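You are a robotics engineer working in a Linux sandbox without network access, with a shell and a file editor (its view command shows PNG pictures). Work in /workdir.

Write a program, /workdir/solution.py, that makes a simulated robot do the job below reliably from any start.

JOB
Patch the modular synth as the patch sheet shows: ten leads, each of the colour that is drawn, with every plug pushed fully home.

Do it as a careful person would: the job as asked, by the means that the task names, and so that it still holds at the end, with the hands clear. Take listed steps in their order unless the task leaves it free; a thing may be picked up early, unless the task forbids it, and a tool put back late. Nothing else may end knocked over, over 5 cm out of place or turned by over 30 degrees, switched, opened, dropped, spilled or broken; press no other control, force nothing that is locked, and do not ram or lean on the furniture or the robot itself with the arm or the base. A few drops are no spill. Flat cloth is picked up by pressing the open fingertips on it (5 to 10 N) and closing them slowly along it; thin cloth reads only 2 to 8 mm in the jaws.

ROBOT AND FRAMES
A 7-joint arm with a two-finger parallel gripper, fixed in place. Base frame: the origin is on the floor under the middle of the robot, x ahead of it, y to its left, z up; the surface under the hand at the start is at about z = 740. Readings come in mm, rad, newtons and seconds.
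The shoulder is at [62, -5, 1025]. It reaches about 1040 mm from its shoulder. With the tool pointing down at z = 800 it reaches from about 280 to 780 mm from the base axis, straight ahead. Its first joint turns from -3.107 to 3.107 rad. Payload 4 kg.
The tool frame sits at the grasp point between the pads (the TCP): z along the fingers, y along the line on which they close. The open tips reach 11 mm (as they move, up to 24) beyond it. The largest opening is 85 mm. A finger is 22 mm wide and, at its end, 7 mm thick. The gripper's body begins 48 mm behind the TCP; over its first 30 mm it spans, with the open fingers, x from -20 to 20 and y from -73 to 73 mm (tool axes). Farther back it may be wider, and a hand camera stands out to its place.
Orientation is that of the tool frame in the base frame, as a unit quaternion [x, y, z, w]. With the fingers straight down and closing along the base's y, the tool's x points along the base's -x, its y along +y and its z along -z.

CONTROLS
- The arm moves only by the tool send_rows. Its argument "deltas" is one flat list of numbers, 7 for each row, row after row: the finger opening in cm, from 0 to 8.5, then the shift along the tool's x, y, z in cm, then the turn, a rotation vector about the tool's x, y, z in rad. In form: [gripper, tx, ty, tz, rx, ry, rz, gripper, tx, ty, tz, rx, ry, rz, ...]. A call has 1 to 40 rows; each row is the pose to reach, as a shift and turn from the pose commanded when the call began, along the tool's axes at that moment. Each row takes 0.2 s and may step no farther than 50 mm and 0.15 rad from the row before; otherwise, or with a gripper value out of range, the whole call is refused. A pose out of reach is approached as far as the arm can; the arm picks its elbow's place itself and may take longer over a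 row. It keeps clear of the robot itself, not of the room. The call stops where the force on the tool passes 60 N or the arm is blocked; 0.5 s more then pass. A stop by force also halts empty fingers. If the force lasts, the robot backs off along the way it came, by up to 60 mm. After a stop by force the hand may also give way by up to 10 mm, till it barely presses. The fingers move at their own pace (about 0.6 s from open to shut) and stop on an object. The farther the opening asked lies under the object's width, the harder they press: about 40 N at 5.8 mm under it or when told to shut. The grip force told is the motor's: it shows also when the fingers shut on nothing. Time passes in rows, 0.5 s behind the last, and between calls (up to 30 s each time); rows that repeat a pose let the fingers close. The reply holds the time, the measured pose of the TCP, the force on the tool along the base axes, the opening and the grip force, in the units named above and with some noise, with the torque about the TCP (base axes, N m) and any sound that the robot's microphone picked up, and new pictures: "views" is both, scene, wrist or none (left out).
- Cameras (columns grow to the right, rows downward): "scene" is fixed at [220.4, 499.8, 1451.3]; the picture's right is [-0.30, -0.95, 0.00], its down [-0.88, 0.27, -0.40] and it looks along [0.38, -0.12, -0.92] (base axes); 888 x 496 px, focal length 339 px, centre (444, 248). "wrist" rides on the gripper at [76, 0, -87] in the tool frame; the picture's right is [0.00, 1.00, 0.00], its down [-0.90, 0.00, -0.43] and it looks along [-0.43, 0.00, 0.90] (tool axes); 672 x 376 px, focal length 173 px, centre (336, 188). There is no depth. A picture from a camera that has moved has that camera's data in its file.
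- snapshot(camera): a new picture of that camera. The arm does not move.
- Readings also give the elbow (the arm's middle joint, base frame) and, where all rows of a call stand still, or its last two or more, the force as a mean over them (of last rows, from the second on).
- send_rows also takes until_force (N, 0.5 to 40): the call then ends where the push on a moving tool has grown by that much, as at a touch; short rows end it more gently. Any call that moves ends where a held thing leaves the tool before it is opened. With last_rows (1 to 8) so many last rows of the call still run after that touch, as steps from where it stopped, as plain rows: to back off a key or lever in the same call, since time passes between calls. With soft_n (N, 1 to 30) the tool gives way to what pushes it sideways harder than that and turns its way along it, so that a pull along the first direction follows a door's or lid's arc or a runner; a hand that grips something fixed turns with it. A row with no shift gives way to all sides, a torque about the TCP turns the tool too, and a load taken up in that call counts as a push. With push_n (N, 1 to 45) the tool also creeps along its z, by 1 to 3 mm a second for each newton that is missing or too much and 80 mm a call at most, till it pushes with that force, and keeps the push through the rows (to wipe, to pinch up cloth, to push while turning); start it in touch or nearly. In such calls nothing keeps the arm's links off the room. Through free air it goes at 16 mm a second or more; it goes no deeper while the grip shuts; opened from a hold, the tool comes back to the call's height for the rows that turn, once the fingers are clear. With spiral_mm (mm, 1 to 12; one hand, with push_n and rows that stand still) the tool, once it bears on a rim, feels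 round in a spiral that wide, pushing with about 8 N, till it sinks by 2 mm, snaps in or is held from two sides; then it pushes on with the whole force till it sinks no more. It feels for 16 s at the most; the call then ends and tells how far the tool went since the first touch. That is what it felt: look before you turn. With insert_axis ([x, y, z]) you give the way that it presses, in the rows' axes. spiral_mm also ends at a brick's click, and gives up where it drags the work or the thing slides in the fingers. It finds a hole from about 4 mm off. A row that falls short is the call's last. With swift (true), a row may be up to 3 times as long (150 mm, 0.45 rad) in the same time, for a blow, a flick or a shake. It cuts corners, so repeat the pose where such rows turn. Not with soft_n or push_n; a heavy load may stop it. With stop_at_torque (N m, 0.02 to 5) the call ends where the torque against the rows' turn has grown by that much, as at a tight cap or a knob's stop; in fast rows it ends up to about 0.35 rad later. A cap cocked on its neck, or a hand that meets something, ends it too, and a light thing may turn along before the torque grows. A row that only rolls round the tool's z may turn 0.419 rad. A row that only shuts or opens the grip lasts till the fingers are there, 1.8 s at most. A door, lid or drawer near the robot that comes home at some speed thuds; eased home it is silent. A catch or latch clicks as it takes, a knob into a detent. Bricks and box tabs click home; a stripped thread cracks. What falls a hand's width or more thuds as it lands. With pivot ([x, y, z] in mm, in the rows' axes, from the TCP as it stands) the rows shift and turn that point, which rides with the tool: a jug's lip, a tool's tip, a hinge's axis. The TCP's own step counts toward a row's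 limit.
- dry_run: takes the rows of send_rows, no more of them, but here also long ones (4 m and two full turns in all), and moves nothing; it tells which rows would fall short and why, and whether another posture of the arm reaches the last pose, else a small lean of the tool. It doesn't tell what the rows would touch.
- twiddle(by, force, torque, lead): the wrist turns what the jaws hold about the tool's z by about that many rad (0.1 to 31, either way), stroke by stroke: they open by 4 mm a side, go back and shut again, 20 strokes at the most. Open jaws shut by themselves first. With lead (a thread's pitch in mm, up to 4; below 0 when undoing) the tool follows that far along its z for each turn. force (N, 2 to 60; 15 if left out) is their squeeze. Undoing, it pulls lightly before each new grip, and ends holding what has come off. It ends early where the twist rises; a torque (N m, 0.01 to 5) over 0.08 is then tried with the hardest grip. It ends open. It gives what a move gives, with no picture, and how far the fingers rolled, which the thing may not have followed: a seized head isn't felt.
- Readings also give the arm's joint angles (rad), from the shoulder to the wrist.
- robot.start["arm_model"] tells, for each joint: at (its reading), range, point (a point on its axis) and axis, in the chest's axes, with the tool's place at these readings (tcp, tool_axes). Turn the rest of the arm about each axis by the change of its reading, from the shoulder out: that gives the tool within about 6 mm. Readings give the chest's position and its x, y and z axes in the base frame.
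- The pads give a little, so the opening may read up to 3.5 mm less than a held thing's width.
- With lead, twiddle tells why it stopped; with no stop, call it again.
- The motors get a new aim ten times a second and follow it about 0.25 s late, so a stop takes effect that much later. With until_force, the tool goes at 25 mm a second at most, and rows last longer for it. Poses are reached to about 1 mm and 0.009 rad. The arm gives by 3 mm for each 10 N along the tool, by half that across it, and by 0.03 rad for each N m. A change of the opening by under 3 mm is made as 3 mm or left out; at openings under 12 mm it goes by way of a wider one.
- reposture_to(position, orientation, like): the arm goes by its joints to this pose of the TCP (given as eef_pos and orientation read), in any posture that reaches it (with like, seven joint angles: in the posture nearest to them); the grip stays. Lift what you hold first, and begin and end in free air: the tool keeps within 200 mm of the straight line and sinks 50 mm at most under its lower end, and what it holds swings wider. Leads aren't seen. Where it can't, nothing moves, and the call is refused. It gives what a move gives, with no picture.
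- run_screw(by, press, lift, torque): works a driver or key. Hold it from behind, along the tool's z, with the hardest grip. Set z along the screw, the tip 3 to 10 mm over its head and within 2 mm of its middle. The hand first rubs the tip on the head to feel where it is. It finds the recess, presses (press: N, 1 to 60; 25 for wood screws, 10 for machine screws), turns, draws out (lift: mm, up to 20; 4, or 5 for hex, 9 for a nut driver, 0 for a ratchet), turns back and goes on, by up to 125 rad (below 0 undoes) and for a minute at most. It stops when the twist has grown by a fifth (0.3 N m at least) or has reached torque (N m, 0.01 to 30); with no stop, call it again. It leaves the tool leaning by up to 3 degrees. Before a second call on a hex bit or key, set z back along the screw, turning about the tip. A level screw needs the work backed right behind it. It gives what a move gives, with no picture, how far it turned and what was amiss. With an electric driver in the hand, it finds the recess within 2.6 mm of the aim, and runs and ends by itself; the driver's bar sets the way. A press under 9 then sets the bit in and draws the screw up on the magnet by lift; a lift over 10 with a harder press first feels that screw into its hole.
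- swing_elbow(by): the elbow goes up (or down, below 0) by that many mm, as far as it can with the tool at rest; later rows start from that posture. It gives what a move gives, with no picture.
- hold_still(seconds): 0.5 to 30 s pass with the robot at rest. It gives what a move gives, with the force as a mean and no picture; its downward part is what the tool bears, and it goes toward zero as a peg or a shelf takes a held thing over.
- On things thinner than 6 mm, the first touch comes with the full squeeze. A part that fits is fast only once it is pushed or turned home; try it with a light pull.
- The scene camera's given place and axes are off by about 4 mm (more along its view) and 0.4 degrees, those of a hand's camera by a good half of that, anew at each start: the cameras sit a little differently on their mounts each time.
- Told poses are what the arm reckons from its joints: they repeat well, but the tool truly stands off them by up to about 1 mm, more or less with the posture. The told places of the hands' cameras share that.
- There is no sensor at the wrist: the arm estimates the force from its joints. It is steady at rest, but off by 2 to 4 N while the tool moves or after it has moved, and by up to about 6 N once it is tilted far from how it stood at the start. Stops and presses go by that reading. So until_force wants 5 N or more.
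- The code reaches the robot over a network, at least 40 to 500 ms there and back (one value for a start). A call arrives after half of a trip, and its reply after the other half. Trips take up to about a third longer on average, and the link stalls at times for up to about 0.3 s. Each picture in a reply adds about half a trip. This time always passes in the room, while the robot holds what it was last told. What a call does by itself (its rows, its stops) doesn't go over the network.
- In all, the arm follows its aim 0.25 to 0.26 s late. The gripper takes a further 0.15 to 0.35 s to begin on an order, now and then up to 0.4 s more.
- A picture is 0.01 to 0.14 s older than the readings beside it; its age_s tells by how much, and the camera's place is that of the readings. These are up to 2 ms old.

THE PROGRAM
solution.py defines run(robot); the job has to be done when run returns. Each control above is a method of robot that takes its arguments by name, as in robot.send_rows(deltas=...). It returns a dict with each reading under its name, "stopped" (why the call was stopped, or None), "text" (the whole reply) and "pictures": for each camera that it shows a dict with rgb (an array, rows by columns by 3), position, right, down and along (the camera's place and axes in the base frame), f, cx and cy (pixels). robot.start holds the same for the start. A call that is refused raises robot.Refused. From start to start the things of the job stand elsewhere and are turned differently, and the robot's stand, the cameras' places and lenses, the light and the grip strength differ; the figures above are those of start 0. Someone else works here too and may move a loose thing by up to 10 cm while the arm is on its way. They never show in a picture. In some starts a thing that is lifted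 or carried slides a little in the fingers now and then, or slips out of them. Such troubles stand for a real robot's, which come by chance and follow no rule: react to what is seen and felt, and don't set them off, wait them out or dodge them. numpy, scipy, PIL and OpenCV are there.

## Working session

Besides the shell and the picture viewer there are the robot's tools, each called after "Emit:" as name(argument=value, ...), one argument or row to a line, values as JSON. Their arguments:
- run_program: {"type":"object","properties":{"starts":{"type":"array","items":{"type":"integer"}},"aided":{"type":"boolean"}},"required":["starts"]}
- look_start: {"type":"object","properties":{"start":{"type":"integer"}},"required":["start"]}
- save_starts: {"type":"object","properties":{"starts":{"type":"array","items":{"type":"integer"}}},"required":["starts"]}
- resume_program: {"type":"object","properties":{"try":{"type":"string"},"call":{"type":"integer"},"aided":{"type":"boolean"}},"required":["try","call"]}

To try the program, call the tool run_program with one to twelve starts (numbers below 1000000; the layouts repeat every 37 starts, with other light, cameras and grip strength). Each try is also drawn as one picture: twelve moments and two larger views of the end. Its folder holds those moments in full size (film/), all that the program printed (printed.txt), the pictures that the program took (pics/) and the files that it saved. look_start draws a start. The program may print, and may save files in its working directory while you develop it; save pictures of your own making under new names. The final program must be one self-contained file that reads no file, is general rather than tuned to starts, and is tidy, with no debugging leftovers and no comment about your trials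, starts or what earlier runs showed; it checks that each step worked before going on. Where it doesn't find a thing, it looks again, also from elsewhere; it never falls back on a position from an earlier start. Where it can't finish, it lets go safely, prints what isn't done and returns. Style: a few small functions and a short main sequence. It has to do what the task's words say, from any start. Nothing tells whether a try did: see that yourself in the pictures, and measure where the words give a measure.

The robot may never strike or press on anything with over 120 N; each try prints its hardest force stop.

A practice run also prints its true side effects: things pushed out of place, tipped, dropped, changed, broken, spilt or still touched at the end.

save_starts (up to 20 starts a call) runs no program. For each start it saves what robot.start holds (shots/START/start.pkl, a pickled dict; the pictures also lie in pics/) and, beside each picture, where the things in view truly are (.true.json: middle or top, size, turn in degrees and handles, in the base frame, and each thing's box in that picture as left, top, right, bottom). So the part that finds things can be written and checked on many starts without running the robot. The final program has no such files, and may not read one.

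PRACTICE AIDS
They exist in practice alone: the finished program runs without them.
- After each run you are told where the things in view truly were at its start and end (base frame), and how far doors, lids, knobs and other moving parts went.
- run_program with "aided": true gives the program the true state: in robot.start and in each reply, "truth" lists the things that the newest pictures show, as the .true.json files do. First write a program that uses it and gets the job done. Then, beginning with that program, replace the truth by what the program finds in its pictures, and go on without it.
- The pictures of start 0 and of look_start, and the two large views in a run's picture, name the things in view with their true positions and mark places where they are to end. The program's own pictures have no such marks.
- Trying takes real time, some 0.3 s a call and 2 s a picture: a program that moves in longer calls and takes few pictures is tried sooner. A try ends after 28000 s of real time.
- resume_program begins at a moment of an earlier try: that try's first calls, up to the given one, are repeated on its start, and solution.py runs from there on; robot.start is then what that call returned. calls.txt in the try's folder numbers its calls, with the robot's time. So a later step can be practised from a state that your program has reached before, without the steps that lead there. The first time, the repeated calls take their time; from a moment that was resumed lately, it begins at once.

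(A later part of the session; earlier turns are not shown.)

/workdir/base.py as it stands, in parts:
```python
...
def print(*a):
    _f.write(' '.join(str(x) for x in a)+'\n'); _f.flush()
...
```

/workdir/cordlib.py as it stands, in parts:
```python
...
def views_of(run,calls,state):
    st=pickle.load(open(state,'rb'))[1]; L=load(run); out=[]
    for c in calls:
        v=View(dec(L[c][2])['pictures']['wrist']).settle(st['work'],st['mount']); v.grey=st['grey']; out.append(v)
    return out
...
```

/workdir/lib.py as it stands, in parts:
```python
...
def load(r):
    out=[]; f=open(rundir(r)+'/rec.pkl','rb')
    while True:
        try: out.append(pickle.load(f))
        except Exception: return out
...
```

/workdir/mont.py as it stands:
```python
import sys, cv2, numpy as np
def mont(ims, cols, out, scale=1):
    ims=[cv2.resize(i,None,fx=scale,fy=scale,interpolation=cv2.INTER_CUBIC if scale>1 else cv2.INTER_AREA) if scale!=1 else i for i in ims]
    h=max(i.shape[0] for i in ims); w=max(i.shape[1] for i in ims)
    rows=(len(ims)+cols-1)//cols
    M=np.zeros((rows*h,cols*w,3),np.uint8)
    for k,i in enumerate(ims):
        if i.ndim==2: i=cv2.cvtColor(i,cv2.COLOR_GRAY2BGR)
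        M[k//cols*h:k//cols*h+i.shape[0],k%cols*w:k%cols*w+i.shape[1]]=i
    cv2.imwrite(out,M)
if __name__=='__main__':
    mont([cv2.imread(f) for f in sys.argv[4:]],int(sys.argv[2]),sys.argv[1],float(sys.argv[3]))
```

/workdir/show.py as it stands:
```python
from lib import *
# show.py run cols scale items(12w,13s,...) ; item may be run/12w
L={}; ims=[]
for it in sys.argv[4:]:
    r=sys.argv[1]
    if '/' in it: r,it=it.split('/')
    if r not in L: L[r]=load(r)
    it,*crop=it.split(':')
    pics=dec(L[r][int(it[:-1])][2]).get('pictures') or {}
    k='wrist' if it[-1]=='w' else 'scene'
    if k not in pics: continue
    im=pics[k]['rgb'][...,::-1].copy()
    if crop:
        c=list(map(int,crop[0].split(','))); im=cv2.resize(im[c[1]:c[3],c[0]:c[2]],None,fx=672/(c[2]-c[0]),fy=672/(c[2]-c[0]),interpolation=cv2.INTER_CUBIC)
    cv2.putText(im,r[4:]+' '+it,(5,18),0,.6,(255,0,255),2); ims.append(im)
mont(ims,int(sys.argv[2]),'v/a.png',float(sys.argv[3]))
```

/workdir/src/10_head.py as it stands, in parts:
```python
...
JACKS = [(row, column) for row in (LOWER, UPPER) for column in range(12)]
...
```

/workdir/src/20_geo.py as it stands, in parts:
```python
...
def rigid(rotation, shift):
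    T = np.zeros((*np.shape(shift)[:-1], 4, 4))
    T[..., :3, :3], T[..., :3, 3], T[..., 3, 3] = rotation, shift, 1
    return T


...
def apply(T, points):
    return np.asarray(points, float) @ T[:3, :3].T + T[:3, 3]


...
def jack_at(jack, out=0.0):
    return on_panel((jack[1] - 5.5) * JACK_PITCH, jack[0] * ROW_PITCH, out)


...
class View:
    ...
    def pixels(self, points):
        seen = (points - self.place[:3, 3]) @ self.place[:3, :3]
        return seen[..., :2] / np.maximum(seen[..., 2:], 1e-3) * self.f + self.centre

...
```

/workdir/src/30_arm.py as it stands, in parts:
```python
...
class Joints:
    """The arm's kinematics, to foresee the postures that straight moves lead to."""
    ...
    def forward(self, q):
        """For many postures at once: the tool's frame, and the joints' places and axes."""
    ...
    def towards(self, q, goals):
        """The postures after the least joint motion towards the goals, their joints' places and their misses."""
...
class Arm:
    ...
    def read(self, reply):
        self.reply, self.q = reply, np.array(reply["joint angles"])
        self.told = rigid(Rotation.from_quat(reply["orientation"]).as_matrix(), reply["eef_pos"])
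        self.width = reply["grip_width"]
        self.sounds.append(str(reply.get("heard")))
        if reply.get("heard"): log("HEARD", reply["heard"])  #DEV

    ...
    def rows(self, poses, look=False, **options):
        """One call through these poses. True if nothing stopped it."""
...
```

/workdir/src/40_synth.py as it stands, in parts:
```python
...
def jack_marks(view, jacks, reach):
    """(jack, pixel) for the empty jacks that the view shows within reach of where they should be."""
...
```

```bash
cd /workdir; python3 rep.py 018 -v | tr '\n' ' ' | sed 's/018_/\n\n018_/g; s/ p([^)]*)/ p/g; s/   */  /g'; echo; cat dev_head.py; cat cordlib.py; cat t15.py | head -30; cat lib.py
```

```text
018_start0 1828s 2231r  32:gP5 g0,12,0,1  67:gP4 g0,0,0,14  102:rP3 g-170,23,0,0  138:yP2 g0,12,0,0  170:bP1 g0,12,0,0  204:yL2 g0,0,0,0 RG  235:yL2 g0,48,0,0. p  275:yU0 g0,48,1,0. p p  320:wL3 g0,12,0,0 RG  357:wL3 g0,48,0,0. p  395:wU1 g0,48,0,0. p  432:bL4 g0,12,0,2 RG  466:bL4 g0,48,0,1. p  510:bU2 g0,48,0,0. p p  553:bL5 g0,48,0,2.. p  587:yL6 g0,36,0,0. p p  628:yU3 g0,48,0,0. p  667:wL7 g-180,24,0,0 RG  699:wL7 g0,48,0,0 RG  732:wL7 g10,42,0,20 !742:something is under the fingers!  757:wL7 g10,36,0,0. p p  801:wU5 g0,42,1,0 RG  838:wU5 g0,48,0,0.. p  878:rL8 g0,12,0,0 RG  906:rL8 g0,48,0,2. p  947:rU4 g0,48,0,6.. p  986:gL9 g0,36,0,1.. p  1028:gU6 g0,48,0,2. p  1067:bU9 g0,12,1,0 RG  1099:bU9 g10,36,7,1 !1114:no way to the jack!  1136:bU9 g10,36,3,1 !1151:no way to the jack!  1173:bU9 g10,36,3,1 !1188:no way to the jack!  1210:bU9 g10,36,3,1 !1225:no way to the jack!  1247:bU9 g10,36,2,1 !1262:no way to the jack! 

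018_start1 1651s 1994r  31:gP5 g0,0,0,1  67:gP4 g0,-12,0,6  103:rP3 g-180,12,0,2  136:yP2 g0,12,0,6  169:bP1 g0,12,0,1  201:yL2 g0,-12,0,0 RG  232:yL2 g0,48,0,0. p  268:yU0 g0,48,0,0. p  306:wL3 g0,0,0,0 RG  338:wL3 g0,48,0,0. p  377:wU1 g0,48,0,0. p  414:bL4 g0,-12,0,2 RG  448:bL4 g0,48,0,12. p  487:bU2 g0,36,3,0. p  527:bL5 g0,48,0,0. p  570:yL6 g0,48,0,1. p  607:yU3 g0,48,0,7.. p p  654:wL7 g180,2,0,0 RG  687:wL7 g0,48,0,0. p  727:wU5 g-10,48,20,0.... p p  774:rL8 g0,0,0,2 !787:the fingers closed to 0.0 mm, not on o!  801:rL8 g0,48,0,1. p  845:rU4 g0,0,0,0 RG  878:rU4 g0,42,0,1. p  915:gL9 g0,48,0,6. p  952:gU6 g-10,48,0,18.. p  991:bU9 !997:the plug is not where it was!  1013:bU9 g-180,23,2,0 RG  1048:bU9 g0,12,1,0 RG  1085:bU9 g0,-24,0,0 RG  1124:bU9 g0,0,8,0 RG  1162:bU9 !1162:no way to take the plug! 

018_start10 1336s 1359r  31:gP5 g170,12,0,12  73:gP4 g0,-12,0,13  109:rP3 g0,0,0,0  147:yP2 g0,12,0,0  181:bP1 g0,12,0,0  215:yL2 g0,0,0,2 RG  248:yL2 g0,48,0,0. p  286:yU0 g0,48,0,0. p p  328:wL3 g0,0,0,0 RG  360:wL3 g0,48,0,0. p  399:wU1 g0,48,0,0. p p  442:bL4 g0,0,0,4 RG  475:bL4 g0,0,0,1 RG  511:bL4 g-10,36,0,0. p  550:bU2 g0,42,0,7 RG  586:bU2 g0,48,0,6. p  625:bL5 g0,48,0,7 RG  662:bL5 g0,48,0,1. p  700:yL6 !711:the plug is not where it was!  730:yL6 !741:the plug is not where it was!  759:yL6 !769:the plug is not where it was!  788:yL6 !798:the plug is not where it was!  817:yL6 !827:the plug is not where it was!  846:yL6 !856:the plug is not where it was! 

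018_start12 1306s 1302r  30:gP5 g0,-12,0,7 <66:SHIFTED>  66:gP4 g0,0,0,9  100:rP3 g-180,29,0,0 <135:RELOCATE>  166:yP2 g0,0,0,0  202:bP1 g0,0,0,0  236:yL2 g0,0,0,0 RG  268:yL2 g0,0,0,0 RG  301:yL2 g0,0,0,0 RG  335:yL2 g10,36,0,0 !353:the fingers closed to 0.0 mm, not on o! <371:RELOCATE>  401:yL2 g0,48,0,0. p  437:yU0 !443:the move fell short (stopped in row 3:!  462:yU0 g0,48,0,0... p p  510:wL3 g0,0,0,0 RG  543:wL3 g0,48,0,0. p <578:RELOCATE>  609:wU1 g0,48,0,0. p  645:bL4 g0,48,0,0.... p  693:bU2 !693:no way to take the plug!  707:bU2 !707:no way to take the plug!  721:bU2 !721:no way to take the plug!  735:bU2 !735:no way to take the plug!  749:bU2 !749:no way to take the plug!  763:bU2 !763:no way to take the plug! 

018_start3 2278s 2877r  32:gP5 g0,0,0,18  68:gP4 g0,0,0,22  102:rP3 g-180,12,0,0  135:yP2 g0,0,0,0  167:bP1 g-180,11,0,0  209:yL2 g0,0,0,0 RG  239:yL2 g0,48,0,0. p  276:yU0 g0,48,0,0. p  316:wL3 g10,48,0,0 RG  350:wL3 g0,48,0,0 RG  385:wL3 g0,48,0,0. p  426:wU1 g0,48,16,0. p  464:bL4 g0,0,0,4 RG  499:bL4 g-0,48,0,1. p  539:bU2 g0,48,0,0. p  581:bL5 g0,48,0,1. p  620:yL6 g0,48,0,0. p  664:yU3 g0,36,17,5 RG  701:yU3 g0,36,10,3 !715:no way to the jack!  737:yU3 g0,48,0,0. p  775:wL7 g-180,36,0,0 RG  806:wL7 g-10,36,0,0..................... p  885:wU5 g0,48,0,13. p  928:rL8 g0,0,0,9 RG  957:rL8 g0,36,0,0. p  998:rU4 g-180,27,5,1 !1009:something is under the fingers!  1024:rU4 g0,42,6,7. p  1062:gL9 g0,24,0,5 RG  1095:gL9 g0,12,0,1 RG  1129:gL9 g0,48,0,2. p  1176:gU6 g0,48,0,1. p  1219:bU9 g0,48,0,1. p  1259:rL10 g0,48,0,3. p p p  1308:rU8 g0,36,6,0 !1322:no way to the jack!  1343:rU8 g0,36,3,0 !1357:no way to the jack!  1379:rU8 g-180,36,0,0 RG  1418:rU8 g0,36,2,0 !1432:no way to the jack!  1455:rU8 g0,36,3,0 !1469:no way to the jack!  1492:rU8 !1492:no way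 to take the plug! 

018_start8 2442s 2878r  30:gP5 g0,-12,0,2  67:gP4 g0,0,0,14  103:rP3 g-180,12,0,0  138:yP2 g0,0,0,0  174:bP1 g0,0,0,7  208:yL2 g0,0,0,0 RG  239:yL2 g-10,48,0,0. p  279:yU0 g0,48,1,0. p  313:wL3 g0,-12,0,0 RG  347:wL3 g10,48,0,0 RG  378:wL3 g10,48,0,0 RG  415:wL3 g10,48,0,0 RG  450:wL3 g10,48,0,0. p  490:wU1 g0,36,4,0. p  530:bL4 g10,48,0,6. p  567:bU2 g0,48,0,0. p  605:bL5 g0,-12,0,5 !615:something is under the fingers!  629:bL5 g-180,11,0,8 RG  665:bL5 g-0,48,0,4 RG  700:bL5 g0,48,0,0.. p  740:yL6 g0,48,0,0. p  776:yU3 !786:the plug is not where it was!  801:yU3 g-10,48,0,14... p  844:wL7 g-180,12,0,0 RG  876:wL7 g0,48,0,0... p  920:wU5 g0,36,7,0. p  954:rL8 g0,0,0,0 RG  984:rL8 g10,48,0,3. p  1027:rU4 g-10,48,0,0. p  1070:gL9 g0,48,0,8. p p  1110:gU6 g0,48,0,5 !1124:no way to the jack!  1147:gU6 g0,48,0,4. p  1184:bU9 g0,-12,0,0 RG  1221:bU9 g0,36,8,0 !1233:no way to the jack!  1254:bU9 g0,36,4,1 !1266:no way to the jack!  1289:bU9 g0,-24,0,0 RG  1329:bU9 g0,-24,2,16 RG  1366:bU9 g-180,37,0,1 RG 
import pickle as _pk, time as _time, os as _os
import numpy as _np, cv2 as _cv
_np.set_printoptions(suppress=True, linewidth=200, precision=2)
_f = open('dbg.txt', 'w'); _n = [0, 0.]; _t0 = _time.time()
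def log(*a):
    _f.write(f'[{_n[0]} {_n[1]:.0f}s {_time.time()-_t0:.0f}r] ' + ' '.join(str(x) for x in a) + '\n'); _f.flush()
_RES = _pk.load(open(_RESUME, 'rb')) if _RESUME else None
def _plain(o): return {k: v for k, v in o.__dict__.items() if k not in ('robot', 'joints', 'arm', 'reply', 'views')}
def checkpoint(job):
    _pk.dump(({k: v for k, v in job.arm.robot.start.items() if k in ('arm_model', 'chest position')}, _plain(job.arm), _plain(job)), open(f'state_{_n[0]}.pkl', 'wb'))
def keep(job):
    _pk.dump((job.cords, job.arm.work, job.arm.mount, job.arm.grey), open(f'cords_{_n[0]}.pkl', 'wb'))
def resumed(job):
    if _RES:
        job.arm.__dict__.update(_RES[1]); job.__dict__.update(_RES[2]); job.survey()
    return bool(_RES)
class Rec:
    def __init__(s, robot):
        s.r = robot; s.Refused = robot.Refused; s.start = {**(_RES[0] if _RES else {}), **robot.start}; s.f = open('rec.pkl', 'wb'); s.put('start', {}, robot.start)
    def put(s, name, kw, o):
        o = dict(o)
        if o.get('pictures'):
            o['pictures'] = {k: {**p, 'rgb': _cv.imencode('.png', p['rgb'])[1]} for k, p in o['pictures'].items()}
        _pk.dump((name, kw, o), s.f); s.f.flush(); _n[1] = o.get('clock', _n[1])
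    def __getattr__(s, name):
        def call(**kw):
            o = getattr(s.r, name)(**kw); _n[0] += 1; s.put(name, kw, o); return o
        return call
from lib import *
import lib
def views_of(run,calls,state):
    st=pickle.load(open(state,'rb'))[1]; L=load(run); out=[]
    for c in calls:
        v=View(dec(L[c][2])['pictures']['wrist']).settle(st['work'],st['mount']); v.grey=st['grey']; out.append(v)
    return out
BGR=dict(red=(0,0,230),yellow=(0,190,230),green=(0,160,0),blue=(230,80,0),white=(255,255,255))
def plot(cords,extra=(),s=1.0):
    top=np.full((int(380*s),int(700*s),3),110,np.uint8); side=np.full((int(380*s),int(260*s),3),110,np.uint8)
    T=lambda p:(int((350-p[1])*s),int((80-p[0])*s)); S=lambda p:(int((10+p[2])*s),int((80-p[0])*s))
    for x in range(-300,80,50): cv2.line(top,T((x,350,0)),T((x,-350,0)),(125,)*3); cv2.line(side,S((x,0,0)),S((x,0,250)),(125,)*3); cv2.putText(top,str(x),T((x,350,0)),0,.35,(0,0,0))
    for y in range(-300,350,100): cv2.line(top,T((80,y,0)),T((-300,y,0)),(125,)*3); cv2.putText(top,str(y),T((-295,y,0)),0,.35,(0,0,0))
    for z in range(0,250,50): cv2.line(side,S((80,0,z)),S((-300,0,z)),(125,)*3); cv2.putText(side,str(z),S((-295,0,z)),0,.35,(0,0,0))
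    for j in JACKS: cv2.circle(top,T(jack_at(j)),2,(0,0,0)); cv2.circle(side,S(jack_at(j)),2,(0,0,0))
    for c,P in cords.items():
        for p in P: cv2.circle(top,T(p),1,BGR[c],-1); cv2.circle(side,S(p),1,BGR[c],-1)
    for p in extra: cv2.circle(top,T(p),3,(255,0,255)); cv2.circle(side,S(p),3,(255,0,255))
    return np.hstack([top,np.zeros((top.shape[0],4,3),np.uint8),side])
from cordlib import *
class Fake:
    def __init__(s,st): s.start=st
    def dry_run(s,deltas): return {}
def at(run,call,state):
    L=load(run); arm=Arm(Fake(L[0][2])); st=pickle.load(open(f'runs/{run}/state_{state}.pkl','rb'))
    arm.__dict__.update(st[1]); arm.read(L[call][2]); arm.aim=arm.told
    job=Job(arm); job.__dict__.update(st[2])
    cs=[i for i in range(call+1) if L[i][2].get('pictures')][-6:]
    job.views=views_of(run,cs,f'runs/{run}/state_{state}.pkl'); return arm,job
if __name__=='__main__':
  for run,c,col in (('015_start3',205,'blue'),('015_start0',56,'red'),('015_start1',87,'red'),('015_start1',25,'green'),('015_start0',200,'yellow')):
    arm,job=at(run,c,c); t=time.time()
    P=job.loose(col); (plug,op),path=plan_grasp(arm,P,job.views,12); print(time.time()-t,plug,op,strains(arm,[path])); print(np.array(path))
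    q=arm.q[None]
    for p in between([arm.pose,*path,path[-3]]): q=arm.joints.towards(q,arm.work@matrix(p[None]))[0]
    print(q); to=np.linalg.inv(matrix(path[-1])); held=(apply(to,plug[:3]),to[:3,:3]@heading(*plug[3:5]))
    arm.q=q[0]; arm.aim=arm.told=arm.work@matrix(path[-3]); arm.yaw=path[-3][3]
    t=time.time(); print([plan_ferry(arm,held,l) is not None for l in LANES],time.time()-t)
    t=time.time(); print(plan_laying(arm,held,job.views,None)[-1],time.time()-t)
import pickle,glob,sys,time,cv2,numpy as np,build
from mont import mont
np.set_printoptions(suppress=True,linewidth=200,precision=2)
def log(*a): print(*a)
def checkpoint(j): pass
def keep(j): pass
def resumed(j): return False
exec(compile(build.source(),"SRC","exec"))
def rundir(r): return ([d for d in [f'/workdir/runs/{r}'] if glob.glob(d)] or sorted(glob.glob(f'/workdir/runs/*{r}')) or sorted(glob.glob(f'/workdir/runs/{r}*')))[-1]
def load(r):
    out=[]; f=open(rundir(r)+'/rec.pkl','rb')
    while True:
        try: out.append(pickle.load(f))
        except Exception: return out
def dec(o):
    o=dict(o)
    if o.get('pictures'): o['pictures']={k:{**p,'rgb':cv2.imdecode(p['rgb'],1)} for k,p in o['pictures'].items()}
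    return o
class End(BaseException): pass
class Replay:
    class Refused(Exception): pass
    def __init__(s,r,stop=10**9): s.L=load(r); s.start=dec(s.L[0][2]); s.n=0; s.stop=stop
    def __getattr__(s,name):
        def call(**kw):
            s.n+=1
            if s.n>=len(s.L) or s.n>s.stop: raise End()
            assert s.L[s.n][0]==name,(s.n,name,s.L[s.n][0])
            return dec(s.L[s.n][2])
        return call
```

```bash
cd /workdir; cat > t27.py <<'E'
from lib import *
def calls(run):
    L=load(run); J=Joints(L[0][2]); out=[]
    prev=L[0][2]
    for i,(name,kw,o) in enumerate(L[1:],1):
        if name=='dry_run': continue
        if name=='send_rows' and not o['stopped']:
            out.append((i,prev,kw,o))
        prev=o
    return J,out
def T_of(o): return rigid(Rotation.from_quat(o['orientation']).as_matrix(),o['eef_pos'])
if __name__=='__main__':
  for run in ('018_start12','018_start0'):
    J,C=calls(run); errs=[]
    for i,prev,kw,o in C:
        D=np.array(kw['deltas']).reshape(-1,7); T0=T_of(prev); q=np.array(prev['joint angles'])[None]
        for d in D:
            q,pts,miss=J.towards(q,(T0@rigid(Rotation.from_rotvec(d[4:]).as_matrix(),d[1:4]*10))[None])
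        pts=J.forward(q)[1]
        e=np.linalg.norm(pts[0,3]-o['elbow']); errs.append(e)
        if e>45: print(run,i,len(D),round(e),np.array(prev['joint angles']),'->',np.array(o['joint angles']),'pred',q[0])
    print(np.percentile(errs,[50,90,99]))
E
python3 t27.py; f() { awk -v a=$2 -v b=$3 '{n=substr($1,2)+0; if(n>=a&&n<=b)print}' runs/$1/dbg.txt | cut -c1-${4:-230}; }; f 018_start12 436 462
```

```text
018_start12 125 6 47 [-1.61  0.81 -0.23  1.88 -1.26  0.58  2.38] -> [-0.56  0.81  0.65  1.05 -0.59  1.36  1.16] pred [-0.7   0.76  0.32  1.05 -0.35  1.29  1.01]
018_start12 440 7 109 [-0.46  0.46  0.71  1.53 -0.48  1.17  1.07] -> [ 1.22  0.23  1.77  2.1  -0.1   0.75 -0.39] pred [ 0.54 -0.01  0.83  2.1   0.34  0.78 -0.88]
018_start12 465 7 103 [-0.35  0.3   0.38  1.71 -0.21  0.86  0.28] -> [ 1.31  0.31  1.36  2.03  0.24  0.89 -1.41] pred [ 0.56  0.14  0.38  2.01  0.55  1.02 -1.77]
018_start12 546 7 84 [-0.64  0.36  0.06  1.78 -0.41  0.95  1.52] -> [-1.32  0.93 -0.61  2.14 -0.87  0.55  2.6 ] pred [-1.09  0.84 -0.27  2.15 -1.13  0.77  2.83]
[ 1.3   4.01 41.07]
018_start0 366 5 66 [ 0.13  0.93 -0.    1.76 -1.37  0.95  2.07] -> [ 0.67  0.83  0.44  2.24 -2.24  1.03  3.05] pred [ 0.46  0.79  0.15  2.23 -2.3   0.88  3.05]
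018_start0 374 7 47 [ 0.55  0.81  0.38  2.09 -1.92  0.96  2.67] -> [ 1.34  0.71  1.03  1.58 -0.83  1.07  0.89] pred [ 1.23  0.63  0.8   1.58 -0.66  0.96  0.76]
018_start0 483 7 53 [-0.03  0.79 -0.31  2.09  1.21 -0.49 -0.24] -> [ 1.16  0.74  0.75  1.65  2.39 -0.85 -2.32] pred [ 1.    0.68  0.47  1.65  2.63 -0.74 -2.5 ]
018_start0 485 7 64 [ 0.88  0.65  0.26  1.64  2.82 -0.7  -2.66] -> [ 1.27  0.95  0.81  1.15  2.47 -1.24 -2.89] pred [ 1.11  0.88  0.41  1.13  2.81 -1.15 -3.05]
018_start0 844 3 49 [ 1.05  0.95  0.21  1.49  0.88  0.87 -2.15] -> [ 1.46  1.04  0.86  1.92  1.04  0.14 -2.84] pred [ 1.36  0.97  0.69  1.91  1.36  0.28 -3.05]
018_start0 909 7 61 [ 1.18  0.41 -0.09  1.52  0.15  0.99 -0.46] -> [-0.37  0.33 -0.91  1.99 -0.38  0.48  1.05] pred [ 0.04  0.23 -0.37  2.01 -0.74  0.59  1.39]
018_start0 916 6 113 [-0.23  1.12 -0.08  1.29 -0.88  1.31  1.93] -> [-0.81  1.19 -0.88  2.   -1.02  0.23  3.05] pred [-0.58  1.01 -0.51  2.01 -1.43  0.57  3.05]
[ 1.56  4.71 33.37]
[437 739s 725r] fit [ 0.55 -0.52  0.   -0.  ] 96 0.47
[437 739s 725r] STEP yellow (1, 0) [-0.56  0.8   0.62  1.04 -0.56  1.35  1.13]
[437 739s 725r] loose yellow [  72.11 -431.62    7.87   -0.22    0.57] [-209.98 -455.78    9.54   -2.68    0.55] [-154.37   23.29   10.09   -1.75    0.41]
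[437 739s 725r] end [-152.15   29.16   14.01]
[441 750s 731r] swing 262 [ 1.4   0.96  1.77  1.79 -0.41  1.44 -1.29]
[443 753s 734r] : [137.0, 338.8, 1262.0] joints allow a turn about the tool's z of: [2.443, -5.411] the forearm leant on something, up to 113 N chest position: [-0.1, -1.4, 1024.7] chest axes: [[1.0, 0.0, 0.0002], [0
[443 753s 734r] TROUBLE the move fell short (stopped in row 3: the arm was blocked (forearm on something outside); the commanded pose is now the measured one)
[443 753s 734r] swing 261 [ 1.38  0.96  1.69  1.83 -0.44  1.37 -1.31]
[445 755s 736r] swing 259 [ 1.38  0.95  1.69  1.83 -0.44  1.36 -1.32]
[447 760s 738r] swing 74 [ 0.97  0.41  0.65  1.82  0.22  1.25 -2.15]
[462 782s 754r] fit [ 0.85 -0.94  0.   -0.17] 100 0.27
[462 782s 755r] STEP yellow (1, 0) [-0.72  0.76  0.25  1.04 -0.3   1.28  0.99]
[462 782s 755r] loose yellow [  72.29 -431.65    8.46   -0.22    0.57] [-209.36 -455.19   10.2    -2.67    0.54] [-154.26   23.2     9.93   -1.74    0.4 ]
[462 782s 755r] end [-153.67   27.98   11.1 ]
```

```bash
cd /workdir; cat > t28.py <<'E'
from t27 import *
import os
data=[]
for run in ('018_start12','018_start0','018_start3','018_start8','018_start1','018_start10'):
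    J,C=calls(run); rows=[]
    for i,prev,kw,o in C:
        D=np.array(kw['deltas']).reshape(-1,7)
        if len(D)<3 or len(D)>7 or 'until_force' in kw or 'out of reach' in o['text']: continue
        T0=T_of(prev); G=[T0]+[T0@rigid(Rotation.from_rotvec(d[4:]).as_matrix(),d[1:4]*10) for d in D]
        if np.linalg.norm(G[-1][:3,3]-T0[:3,3])<40: continue
        G+= [G[-1]]*(8-len(G))
        rows.append((prev['joint angles'],G,o['joint angles'],o['elbow'],len(D)))
    data.append((J.__dict__,[np.array(c) for c in zip(*rows)]))
    print(run,len(rows))
pickle.dump(data,open('ik.pkl','wb'))
E
python3 t28.py; cat > t29.py <<'E'
from lib import *
data=pickle.load(open('ik.pkl','rb'))
def sub(G,n):
    out=[]
    for a,b in zip(G.transpose(1,0,2,3),G.transpose(1,0,2,3)[1:]):
        rv=Rotation.from_matrix(a[:,:3,:3].transpose(0,2,1)@b[:,:3,:3]).as_rotvec()
        for k in range(1,n+1):
            out.append(rigid(a[:,:3,:3]@Rotation.from_rotvec(rv*k/n).as_matrix(),a[:,:3,3]+(b-a)[:,:3,3]*k/n))
    return out
SETS=[]
for d,(q0,G,q1,el,n) in data:
    J=Joints.__new__(Joints); J.__dict__.update(d); SETS.append((J,q0,sub(G,2),q1,el,n))
def sim(J,q,Gs,n,w,k,rest):
    for s,goals in enumerate(Gs):
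        for it in range(2):
            T, points, axes = J.forward(q)
            error = np.hstack([(goals - T)[:, :3, 3] / 1000, 0.15 * np.cross(T[:, :3, :3], goals[:, :3, :3], axis=1).sum(2)])
            A = np.dstack([np.cross(axes, T[:, None, :3, 3] - points) / 1000, 0.3 * axes])
            B=A*w[:,None]; P=B@np.linalg.inv(A.transpose(0,2,1)@B+3e-4*np.eye(6))
            z=(k*(rest-q))*(s<2*n)[:,None]*(it==0)
            q=np.clip(q+z+(P@(error[...,None]-A.transpose(0,2,1)@z[...,None]))[...,0],*J.limits)
    return q
def res(x):
    out=[]
    for J,q0,Gs,q1,el,n in SETS:
        q=sim(J,q0,Gs,n,np.exp(x[:7]),x[7:14]*0.01,x[14:21]); out.append((J.forward(q)[1][:,3]-J.forward(q1)[1][:,3]))
    return np.vstack(out)
x=np.zeros(21); e=np.linalg.norm(res(x),axis=1); print(np.percentile(e,[50,90,99,100]))
f=least_squares(lambda y:np.r_[res(np.r_[y,np.zeros(14)]).ravel(),y],np.zeros(7),loss='soft_l1',f_scale=3,max_nfev=12); x[:7]=f.x
e=np.linalg.norm(res(x),axis=1); print(np.exp(x[:7]),np.percentile(e,[50,90,99,100]))
x[7:14]=0.1
f=least_squares(lambda y:np.r_[res(y).ravel(),y],x,loss='soft_l1',f_scale=3,max_nfev=12); x=f.x
e=np.linalg.norm(res(x),axis=1); print(np.exp(x[:7]),x[7:14],x[14:],np.percentile(e,[50,90,99,100]))
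print(SETS[0][0].limits)
E
time python3 t29.py
```

```text
018_start12 328
018_start0 511
018_start3 591
018_start8 568
018_start1 478
018_start10 368
[  1.75   4.7   54.5  299.68]
[0.16 0.14 0.14 0.11 0.15 0.19 0.14] [  1.92   5.15  52.42 286.1 ]
[0.46 0.44 0.42 0.33 0.42 0.5  0.42] [ 0.05  0.59 -0.38  0.64  0.62 -0.92  0.05] [-0.   -1.19 -0.25 -0.14  0.24  0.16 -0.06] [  1.91   5.17  49.19 287.19]
[[-3.05 -2.2  -3.05  0.03 -3.05 -2.04 -3.05]
 [ 3.05  2.2   3.05  2.53  3.05  2.04  3.05]]
real	0m59.633s
user	1m1.286s
sys	0m0.180s
```

```bash
cd /workdir; cat > t30.py <<'E'
exec(open('t29.py').read().split('def res(x)')[0])
rows=[]
for J,q0,Gs,q1,el,n in SETS:
    q=q0; tr=[q]
    for s in range(len(Gs)):
        q=sim(J,q,Gs[s:s+1],n,np.ones(7),np.zeros(7),np.zeros(7)); tr.append(q)
    tr=np.array(tr); e=np.linalg.norm(J.forward(q)[1][:,3]-J.forward(q1)[1][:,3],axis=1)
    v=np.abs(np.diff(tr,axis=0)).max(0)*10
    for i in range(len(e)): rows.append((e[i],v[i].max(),v[i].argmax(),np.abs(tr[:,i,1]).min(),tr[:,i,3].max(),np.abs(tr[:,i,5]).min(),np.abs(tr[:,i,6]).max(),np.abs(tr[:,i,4]).max(),*(q1[i]-q[i])))
R=np.array(rows); o=np.argsort(-R[:,0]); print('err vmax j minq2 maxq4 minq6 maxq7 maxq5 dq'); print(R[o[:45]])
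for lo,hi in ((0,.5),(.5,.8),(.8,1),(1,1.2),(1.2,1.5),(1.5,2),(2,3),(3,99)):
    m=(R[:,1]>=lo)&(R[:,1]<hi); print(lo,hi,m.sum(),np.percentile(R[m,0],[50,90,100]))
E
python3 t30.py
```

```text
err vmax j minq2 maxq4 minq6 maxq7 maxq5 dq
[[299.68   3.64   4.     0.91   1.79   0.24   3.05   2.1   -0.64   0.46  -1.2   -0.02   1.16  -1.02  -0.38]
 [285.66   2.08   6.     0.01   2.12   0.87   1.23   0.44   0.65   0.69   1.37   0.01  -0.86   0.12   1.11]
 [276.95   2.14   6.     0.01   2.12   0.86   1.4    0.38  -0.52   0.69  -1.21  -0.01   0.91   0.05  -1.09]
 [247.14   1.82   6.     0.23   2.07   0.59   1.96   0.37   0.33   0.55   0.95   0.01  -0.78   0.15   0.86]
 [160.69   2.62   6.     0.06   2.18   0.52   2.21   0.9   -0.86   0.13  -1.19  -0.03   0.29   0.42  -0.3 ]
 [128.53   2.61   6.     0.02   2.19   0.51   2.08   0.9   -0.66   0.21  -0.93  -0.02   0.43  -0.27  -0.42]
 [125.67   2.08   6.     0.16   2.05   0.57   1.65   0.45  -0.16   0.29  -0.46  -0.     0.55  -0.05  -0.53]
 [119.43   2.19   6.     0.12   2.09   0.53   2.02   0.82  -0.38   0.22  -0.64  -0.01   0.45  -0.2   -0.41]
 [108.35   2.02   6.     0.     2.1    0.75   1.07   0.48   0.72   0.24   0.99   0.    -0.44  -0.03   0.5 ]
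 [103.68   1.81   6.     0.09   2.04   0.71   1.78   0.56   0.77   0.17   1.     0.02  -0.31  -0.13   0.37]
 [ 89.69   1.77   6.     0.12   2.13   0.67   2.27   0.7   -0.31   0.14  -0.46  -0.01   0.37  -0.14  -0.37]
 [ 87.37   1.65   6.     0.22   2.01   0.68   2.39   0.79  -0.3    0.1   -0.46  -0.02   0.32  -0.16  -0.3 ]
 [ 86.91   2.21   6.     0.03   2.16   0.57   2.06   0.82  -0.73   0.14  -0.91  -0.02   0.24  -0.18  -0.26]
 [ 86.04   1.48   6.     0.96   2.01   0.48   3.05   1.44  -0.16   0.15  -0.27  -0.     0.35  -0.25  -0.  ]
 [ 83.79   1.61   6.     0.31   2.05   0.54   2.37   0.75  -0.18   0.14  -0.31  -0.     0.43  -0.14  -0.4 ]
 [ 83.42   1.46   6.     0.29   2.08   0.67   2.08   0.08   0.23   0.14   0.43   0.01  -0.27   0.06   0.29]
 [ 83.34   1.4    6.     0.26   2.16   0.76   2.83   1.12  -0.23   0.1   -0.33  -0.01   0.26  -0.22  -0.23]
 [ 83.13   1.85   6.     0.1    2.15   0.68   2.42   0.69  -0.33   0.1   -0.47  -0.01   0.27  -0.14  -0.29]
 [ 71.71   1.48   6.     0.21   2.06   0.63   1.06   0.3    0.37   0.13   0.53   0.01  -0.34  -0.01   0.36]
 [ 69.39   1.69   6.     0.17   2.08   0.67   2.03   0.3    0.23   0.11   0.4    0.01  -0.22  -0.01   0.24]
 [ 67.85   1.27   6.     0.18   2.02   0.8    1.66   0.22   0.47   0.07   0.63   0.01  -0.25  -0.02   0.28]
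 [ 66.21   1.22   6.     0.37   2.15   0.82   2.85   1.18   0.2    0.04   0.28   0.01  -0.16  -0.19   0.14]
 [ 65.14   1.62   6.     0.3    2.17   0.56   2.71   1.24   0.39   0.07   0.52   0.01  -0.3    0.1    0.31]
 [ 63.5    0.68   6.     0.65   1.64   0.7    3.05   2.85   0.17   0.07   0.4    0.02  -0.33  -0.09   0.16]
 [ 62.93   0.32   6.     0.63   1.78   0.62   2.96   2.78  -0.18   0.1   -0.32  -0.     0.28  -0.1   -0.25]
 [ 61.19   1.95   6.     0.18   2.01   0.52   1.39   0.75  -0.42   0.1   -0.55  -0.02   0.37  -0.11  -0.34]
 [ 56.91   1.71   6.     0.13   2.08   0.53   1.95   0.72   0.22   0.1    0.34   0.    -0.18  -0.09   0.19]
 [ 56.72   0.28   1.     0.59   1.78   0.78   3.01   2.73  -0.14   0.09  -0.28  -0.     0.25  -0.1   -0.18]
 [ 55.15   1.56   6.     0.04   2.2    0.65   1.83   0.54   0.52   0.03   0.65   0.01  -0.19  -0.08   0.22]
 [ 53.63   1.33   6.     0.23   1.86   0.76   1.75   0.52   0.32   0.06   0.44   0.02  -0.18  -0.07   0.17]
 [ 52.44   1.18   6.     0.42   1.82   0.65   0.85   0.13  -0.23   0.06  -0.34  -0.     0.31   0.    -0.27]
 [ 52.39   1.45   6.     0.04   2.12   0.56   2.03   1.    -0.28   0.    -0.37  -0.01   0.16   0.15  -0.14]
 [ 51.79   1.24   6.     0.34   2.05   0.42   2.6    1.47  -0.14   0.07  -0.22  -0.     0.12  -0.16  -0.06]
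 [ 51.41   1.29   6.     0.19   2.03   0.74   1.75   0.28   0.39   0.06   0.51   0.01  -0.17  -0.03   0.19]
 [ 51.29   2.1    0.     0.05   2.13   0.92   1.92   0.29   0.05   0.12   0.17  -0.    -0.12   0.04   0.16]
 [ 48.91   2.46   6.     0.46   2.12   0.36   2.39   1.39   0.18   0.06   0.29   0.    -0.18   0.06   0.16]
 [ 48.49   1.29   6.     0.3    1.92   0.66   1.92   0.49   0.23   0.05   0.34   0.01  -0.16  -0.06   0.16]
 [ 48.32   0.52   3.     0.45   1.76   0.64   3.05   2.89  -0.18   0.08  -0.31  -0.01   0.3   -0.07  -0.25]
 [ 47.78   4.01   6.     0.6    2.09   0.26   2.48   2.6    0.14   0.06   0.25   0.    -0.21  -0.1    0.16]
 [ 45.7    1.6    6.     0.64   1.88   0.58   2.38   1.26   0.14   0.04   0.32   0.    -0.24   0.07   0.14]
 [ 44.69   1.41   6.     0.23   2.13   0.6    1.55   0.45   0.27   0.03   0.37   0.01  -0.2    0.02   0.19]
 [ 43.36   1.38   6.     0.01   2.18   0.89   2.69   0.94  -0.2   -0.02  -0.27  -0.     0.08  -0.11  -0.1 ]
 [ 43.     1.43   6.     0.01   2.13   0.81   2.28   0.93   0.26  -0.03   0.35   0.02  -0.11  -0.11   0.11]
 [ 42.25   1.4    6.     0.18   2.1    0.58   1.97   0.71  -0.33   0.05  -0.42  -0.01   0.23   0.03  -0.22]
 [ 41.79   1.55   3.     1.08   1.34   1.33   2.96   0.53   0.1    0.     0.56   0.05  -0.46   0.01   0.14]]
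0 0.5 1056 [ 1.57  3.41 62.93]
0.5 0.8 1209 [ 1.54  3.56 63.5 ]
0.8 1 240 [ 1.95  3.93 12.79]
1 1.2 152 [ 4.01 23.91 52.44]
1.2 1.5 98 [10.61 49.37 86.04]
1.5 2 58 [ 19.43  73.51 247.14]
2 3 26 [ 15.69 144.61 285.66]
3 99 5 [ 19.95 198.92 299.68]
```

```bash
cd /workdir; for s in 12 0 3; do grep -h " fit " runs/018_start$s/dbg.txt | cut -c1-130 | head -12; echo; done; cat > t31.py <<'E'
from cordlib import *
for run in ('018_start12','018_start0'):
    L=load(run); sts=sorted(int(f.split('_')[-1][:-4]) for f in glob.glob(f'runs/{run}/state_*.pkl'))
    for s in sts[:3]:
        cs=[i for i in range(s+1) if L[i][2].get('pictures')][-12 if s==sts[0] else -6:]
        V=views_of(run,cs,f'runs/{run}/state_{s}.pkl')
        for c,v in zip(cs,V):
            m=jack_marks(v,JACKS,3.0)
            if not m: continue
            off=np.array([v.pixels(jack_at(j))-p for j,p in m])
            print(run,s,c,len(m),off.mean(0),off.std(0),L[c][2]['pictures']['wrist'].get('age_s'),v.place[:3,3].round(),v.f)
E
python3 t31.py
```

```text
[17 27s 23r] fit [-1.83 -0.17  0.07 -0.01  0.38  0.22  4.21  0.   -0.01  0.01] 106 0.14
[30 47s 36r] fit [ 0.8  -0.31 -0.    1.16] 80 0.44
[66 106s 97r] fit [-1.26 -0.38 -0.   -0.83] 74 0.4
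[100 164s 145r] fit [ 0.11  0.15 -0.   -0.33] 82 0.38
[135 230s 228r] fit [-0.59  0.06 -0.   -0.49] 70 0.5
[152 260s 251r] fit [-1.21 -1.    3.    0.    0.35  0.64 -2.43 -0.   -0.   -0.  ] 104 0.23
[202 343s 337r] fit [ 0.09  0.01 -0.    0.17] 78 0.37
[236 400s 407r] fit [-0.2   0.22 -0.    0.  ] 75 0.4
[268 452s 469r] fit [-0.05  0.26 -0.    0.33] 74 0.36
[301 507s 525r] fit [-0.14  0.33 -0.    0.49] 75 0.35
[335 568s 577r] fit [-0.32  0.22 -0.    0.17] 68 0.37
[371 625s 623r] fit [ 0.07  0.18 -0.    0.49] 82 0.55

[18 21s 20r] fit [-2.85 -1.05 -0.01  0.01  0.92  2.46  5.37 -0.    0.   -0.  ] 128 0.11
[32 38s 32r] fit [ 0.21 -0.1  -0.   -0.  ] 103 0.13
[67 88s 86r] fit [ 0.17 -0.18  0.   -0.  ] 103 0.18
[102 135s 130r] fit [ 0.   -0.19 -0.   -0.17] 103 0.12
[138 184s 185r] fit [ 0.25 -0.09  0.   -0.  ] 103 0.15
[170 230s 245r] fit [ 0.12 -0.12  0.   -0.17] 103 0.12
[204 278s 299r] fit [ 0.18 -0.21 -0.   -0.17] 103 0.2
[235 321s 347r] fit [ 0.15 -0.08  0.   -0.  ] 103 0.13
[275 378s 416r] fit [ 0.35 -0.06  0.   -0.  ] 98 0.14
[320 440s 496r] fit [ 0.27  0.14 -0.   -0.17] 95 0.13
[357 486s 541r] fit [ 0.24 -0.22 -0.   -0.17] 95 0.12
[395 543s 606r] fit [ 0.27  0.06  0.   -0.17] 90 0.16

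[18 24s 21r] fit [ 0.19  0.36 -0.82 -0.   -0.22 -0.16  3.56 -0.    0.   -0.  ] 95 0.15
[32 42s 34r] fit [0.01 0.24 0.   0.66] 69 0.25
[68 98s 91r] fit [0.22 0.22 0.   0.49] 79 0.29
[102 149s 135r] fit [-0.04  0.29  0.    0.49] 76 0.26
[135 199s 193r] fit [0.12 0.15 0.   0.49] 79 0.24
[167 246s 252r] fit [0.01 0.15 0.   0.49] 71 0.21
[209 307s 320r] fit [ 0.07  0.09 -0.    0.33] 77 0.19
[239 350s 368r] fit [0.02 0.18 0.   0.66] 76 0.29
[276 407s 439r] fit [ 0.04  0.22 -0.    0.33] 73 0.33
[316 467s 511r] fit [0.21 0.28 0.   0.33] 67 0.2
[350 516s 556r] fit [0.2  0.23 0.   0.33] 69 0.25
[385 568s 608r] fit [-0.5   0.09  0.    0.17] 56 0.19

018_start12 30 0 11 [1.44 0.31] [0.24 0.11] 0.102 [-217.  206.  373.] 173.0
018_start12 30 4 17 [ 0.49 -0.05] [0.36 0.17] 0.101 [-71.   5. 249.] 173.0
018_start12 30 7 24 [ 0.71 -0.5 ] [0.52 0.3 ] 0.112 [ -26. -105.  269.] 173.0
018_start12 30 10 24 [ 0.67 -0.96] [0.41 0.89] 0.088 [-35.   0. 265.] 173.0
018_start12 30 13 24 [-0.43 -0.48] [0.45 0.37] 0.111 [-26. 107. 269.] 173.0
018_start12 30 17 17 [-0.51 -0.1 ] [0.51 0.26] 0.104 [-71.  -4. 249.] 173.0
018_start12 30 20 22 [0.32 0.41] [0.17 0.08] 0.084 [-28. 249. 308.] 173.0
018_start12 30 22 11 [-0.46 -1.89] [0.53 0.86] 0.082 [-129.  120.  307.] 173.0
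018_start12 30 24 24 [-0.07 -1.03] [0.37 0.96] 0.113 [-59.  -2. 306.] 173.0
018_start12 30 26 12 [-0.55 -0.66] [0.19 0.97] 0.091 [-130. -122.  306.] 173.0
018_start12 30 28 19 [0.37 1.02] [0.32 0.7 ] 0.109 [ -50. -261.  306.] 173.0
018_start12 30 30 9 [0.29 1.23] [0.25 0.29] 0.101 [ -12. -422.  305.] 173.0
018_start12 66 56 3 [0.53 1.78] [0.15 0.08] 0.11 [  -5. -421.  306.] 173.0
018_start12 66 58 17 [0.85 2.04] [0.35 0.37] 0.095 [ -46. -261.  307.] 173.0
018_start12 66 60 12 [-0.15  0.9 ] [0.15 0.51] 0.097 [-127. -122.  306.] 173.0
018_start12 66 62 24 [-0.05  0.34] [0.13 0.38] 0.112 [-58.  -1. 307.] 173.0
018_start12 66 64 12 [-0.41 -0.95] [0.4  0.45] 0.083 [-129.  118.  307.] 173.0
018_start12 66 66 22 [ 0.3  -0.89] [0.28 0.3 ] 0.091 [-30. 249. 307.] 173.0
018_start12 100 92 20 [0.73 1.77] [0.38 0.37] 0.087 [ -49. -262.  305.] 173.0
018_start12 100 94 12 [-0.14  0.71] [0.13 0.55] 0.096 [-129. -122.  306.] 173.0
018_start12 100 96 24 [0.2  0.32] [0.18 0.38] 0.104 [-59.  -2. 307.] 173.0
018_start12 100 98 12 [-0.31 -0.4 ] [0.28 0.35] 0.091 [-130.  118.  307.] 173.0
018_start12 100 100 22 [ 0.19 -0.61] [0.26 0.26] 0.106 [-30. 249. 307.] 173.0
018_start0 32 4 16 [-0.11 -0.08] [0.1  0.09] 0.049 [-79.   6. 249.] 173.0
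018_start0 32 7 24 [0.04 0.06] [0.07 0.1 ] 0.036 [ -37. -104.  268.] 173.0
018_start0 32 9 23 [-0.14 -0.01] [0.1 0.1] 0.021 [ -1.   2. 258.] 173.0
018_start0 32 11 24 [ 0.12 -0.04] [0.12 0.12] 0.025 [-47.   3. 266.] 173.0
018_start0 32 15 24 [ 0.14 -0.06] [0.11 0.17] 0.054 [-35. 110. 268.] 173.0
018_start0 32 18 17 [-0.09  0.18] [0.07 0.16] 0.048 [-81.   1. 249.] 173.0
018_start0 32 22 22 [-0.11  0.59] [0.17 0.17] 0.052 [-31. 250. 307.] 173.0
018_start0 32 24 12 [0.23 0.06] [0.07 0.06] 0.027 [-131.  120.  307.] 173.0
018_start0 32 26 24 [-0.12  0.28] [0.11 0.06] 0.025 [-61.  -1. 307.] 173.0
018_start0 32 28 12 [-0.08 -0.13] [0.11 0.11] 0.049 [-132. -120.  308.] 173.0
018_start0 32 30 21 [-0.3   0.23] [0.14 0.05] 0.048 [ -51. -260.  307.] 173.0
018_start0 32 32 12 [0.18 0.06] [0.17 0.06] 0.04 [ -12. -421.  307.] 173.0
018_start0 67 57 12 [0.6  0.01] [0.19 0.05] 0.035 [ -12. -420.  307.] 173.0
018_start0 67 59 21 [ 0.08 -0.09] [0.12 0.08] 0.033 [ -52. -259.  307.] 173.0
018_start0 67 61 12 [-0.21 -0.32] [0.1  0.11] 0.042 [-132. -120.  307.] 173.0
018_start0 67 63 24 [-0.25  0.09] [0.08 0.07] 0.047 [-61.   0. 307.] 173.0
018_start0 67 65 12 [-0.11  0.37] [0.08 0.05] 0.025 [-131.  120.  308.] 173.0
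018_start0 67 67 22 [-0.5   0.69] [0.23 0.08] 0.023 [-31. 250. 307.] 173.0
018_start0 102 92 12 [ 0.08 -0.32] [0.1  0.07] 0.03 [ -13. -420.  308.] 173.0
018_start0 102 94 21 [-0.75 -0.22] [0.21 0.14] 0.039 [ -52. -260.  307.] 173.0
018_start0 102 96 12 [-0.11  0.01] [0.08 0.08] 0.027 [-132. -120.  307.] 173.0
018_start0 102 98 24 [-0.09  0.04] [0.07 0.05] 0.032 [-62.  -0. 307.] 173.0
018_start0 102 100 12 [-0.07  0.48] [0.13 0.07] 0.033 [-132.  120.  307.] 173.0
018_start0 102 102 22 [-0.15  0.13] [0.11 0.06] 0.029 [-32. 250. 307.] 173.0
```

```bash
cd /workdir; cat > t32.py <<'E'
import re,glob,sys
for d in sorted(glob.glob(f'runs/{sys.argv[1]}*')):
    T=open(d+'/dbg.txt').read(); seen=set(); s=''
    for blk in T.split(' STEP ')[1:]:
        m=re.match(r'(\w+) \((\d), (\d+)\)',blk)
        if m[2]!='1' or m[3] in seen: continue
        c=re.search(r'close \[([^\]]*)\] \d \[([^\]]*)\]',blk); e=re.search(r'end \[([^\]]*)\]',blk)
        if not c: continue
        seen.add(m[3]); v=[float(x) for x in c[2].split()]
        s+=f' U{m[3]}({v[0]:.0f},{v[1]:.0f},{v[2]:.0f},{(v[3]*57.3+180)%360-180:.0f})'
    print(d[-8:],s)
E
python3 t32.py 018; python3 show.py 018_start12 3 0.65 645w 643w 641w 693w 691w 689w 687w 685w 683w
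```

```text
8_start0  U0(-115,22,9,-77) U1(-176,26,11,-97) U2(-117,-95,9,-84) U3(-155,-163,6,-96) U5(-43,-166,8,-65) U4(-149,-158,11,-117) U6(-137,-267,6,-92) U9(-132,-129,6,-87)
8_start1  U0(-142,23,9,-92) U1(-124,-25,12,-82) U2(-104,-40,10,-93) U3(-193,-225,10,-125) U5(-147,16,12,114) U4(-88,-138,7,-67) U6(-150,-255,10,-79) U9(-99,-65,7,-111)
_start10  U0(-123,14,9,-80) U1(-155,-42,12,-97) U2(-176,-66,6,-112)
_start12  U0(-154,24,8,-99) U1(-126,-47,11,-84)
8_start3  U0(-112,29,10,-76) U1(-149,2,15,-127) U2(-148,-41,10,-119) U3(-92,-106,6,-88) U5(-142,-278,9,-116) U4(-172,-160,10,-108) U6(-158,-253,6,-103) U9(-194,-144,7,-159) U8(-78,-235,7,-84)
8_start8  U0(-89,28,11,-62) U1(-115,12,11,-105) U2(-155,-82,7,-96) U3(-119,-228,13,-84) U5(-81,-102,11,-87) U4(-94,-220,7,-77) U6(-179,-313,6,-127) U9(-143,-99,9,-94)
```

View /workdir/v/a.png

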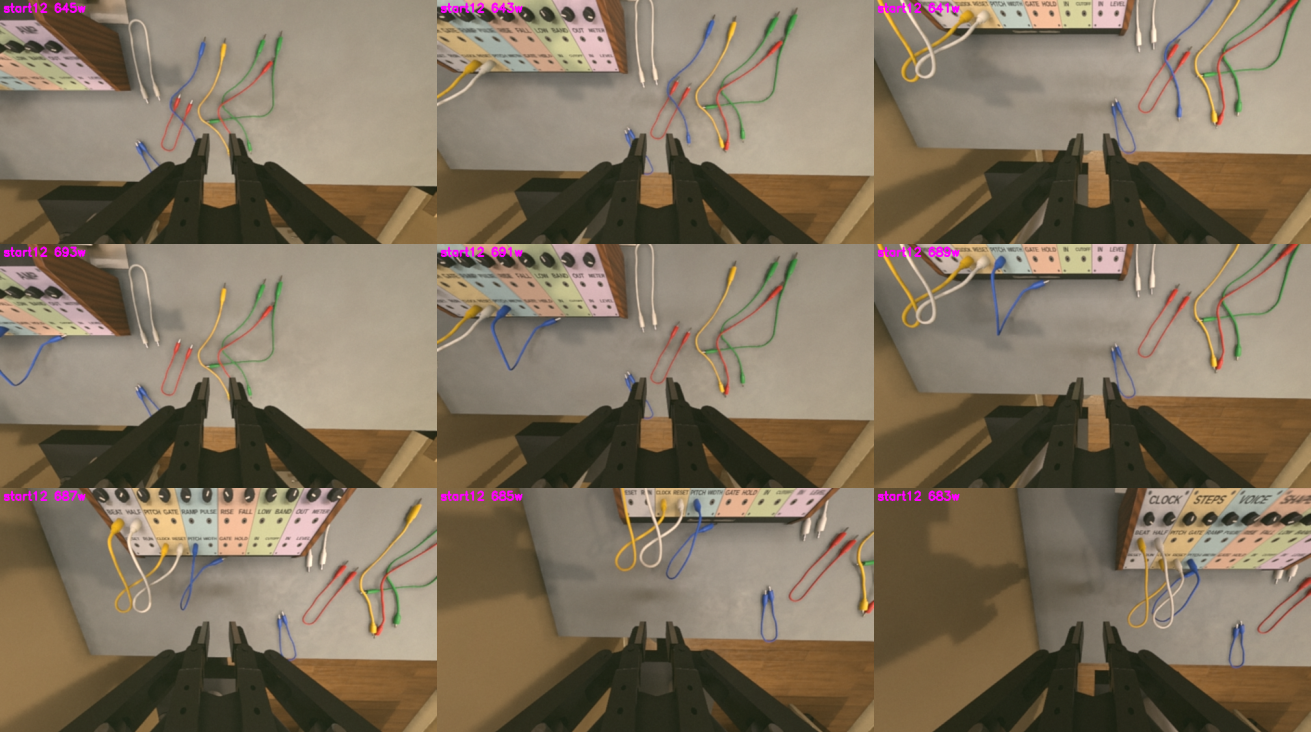

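```bash
cd /workdir; python3 - <<'E'
from lib import *
import subprocess
items=[]
for run,s in (('018_start3',1219),('018_start3',1259),('018_start0',1067),('018_start1',991),('018_start8',1184),('018_start3',1492)):
    L=load(run); cs=[i for i in range(s+1) if L[i][2].get('pictures')][-6:]
    st=pickle.load(open(f'runs/{run}/state_{s}.pkl','rb'))[1]
    for tgt in ((-60,0),(-130,-120)):
        c=min(cs,key=lambda c:np.linalg.norm(apply(np.linalg.inv(st['work']),L[c][2]['pictures']['wrist']['position'])[:2]-tgt))
        items.append(f'{run}/{c}w:'+('136,0,536,260' if tgt[1]==0 else '96,0,496,260'))
print(items)
subprocess.run(['python3','show.py','x','4','0.6',*items])
E
```

```text
['018_start3/1213w:136,0,536,260', '018_start3/1215w:96,0,496,260', '018_start3/1255w:136,0,536,260', '018_start3/1253w:96,0,496,260', '018_start0/1061w:136,0,536,260', '018_start0/1063w:96,0,496,260', '018_start1/985w:136,0,536,260', '018_start1/987w:96,0,496,260', '018_start8/1178w:136,0,536,260', '018_start8/1180w:96,0,496,260', '018_start3/1488w:136,0,536,260', '018_start3/1486w:96,0,496,260']
```

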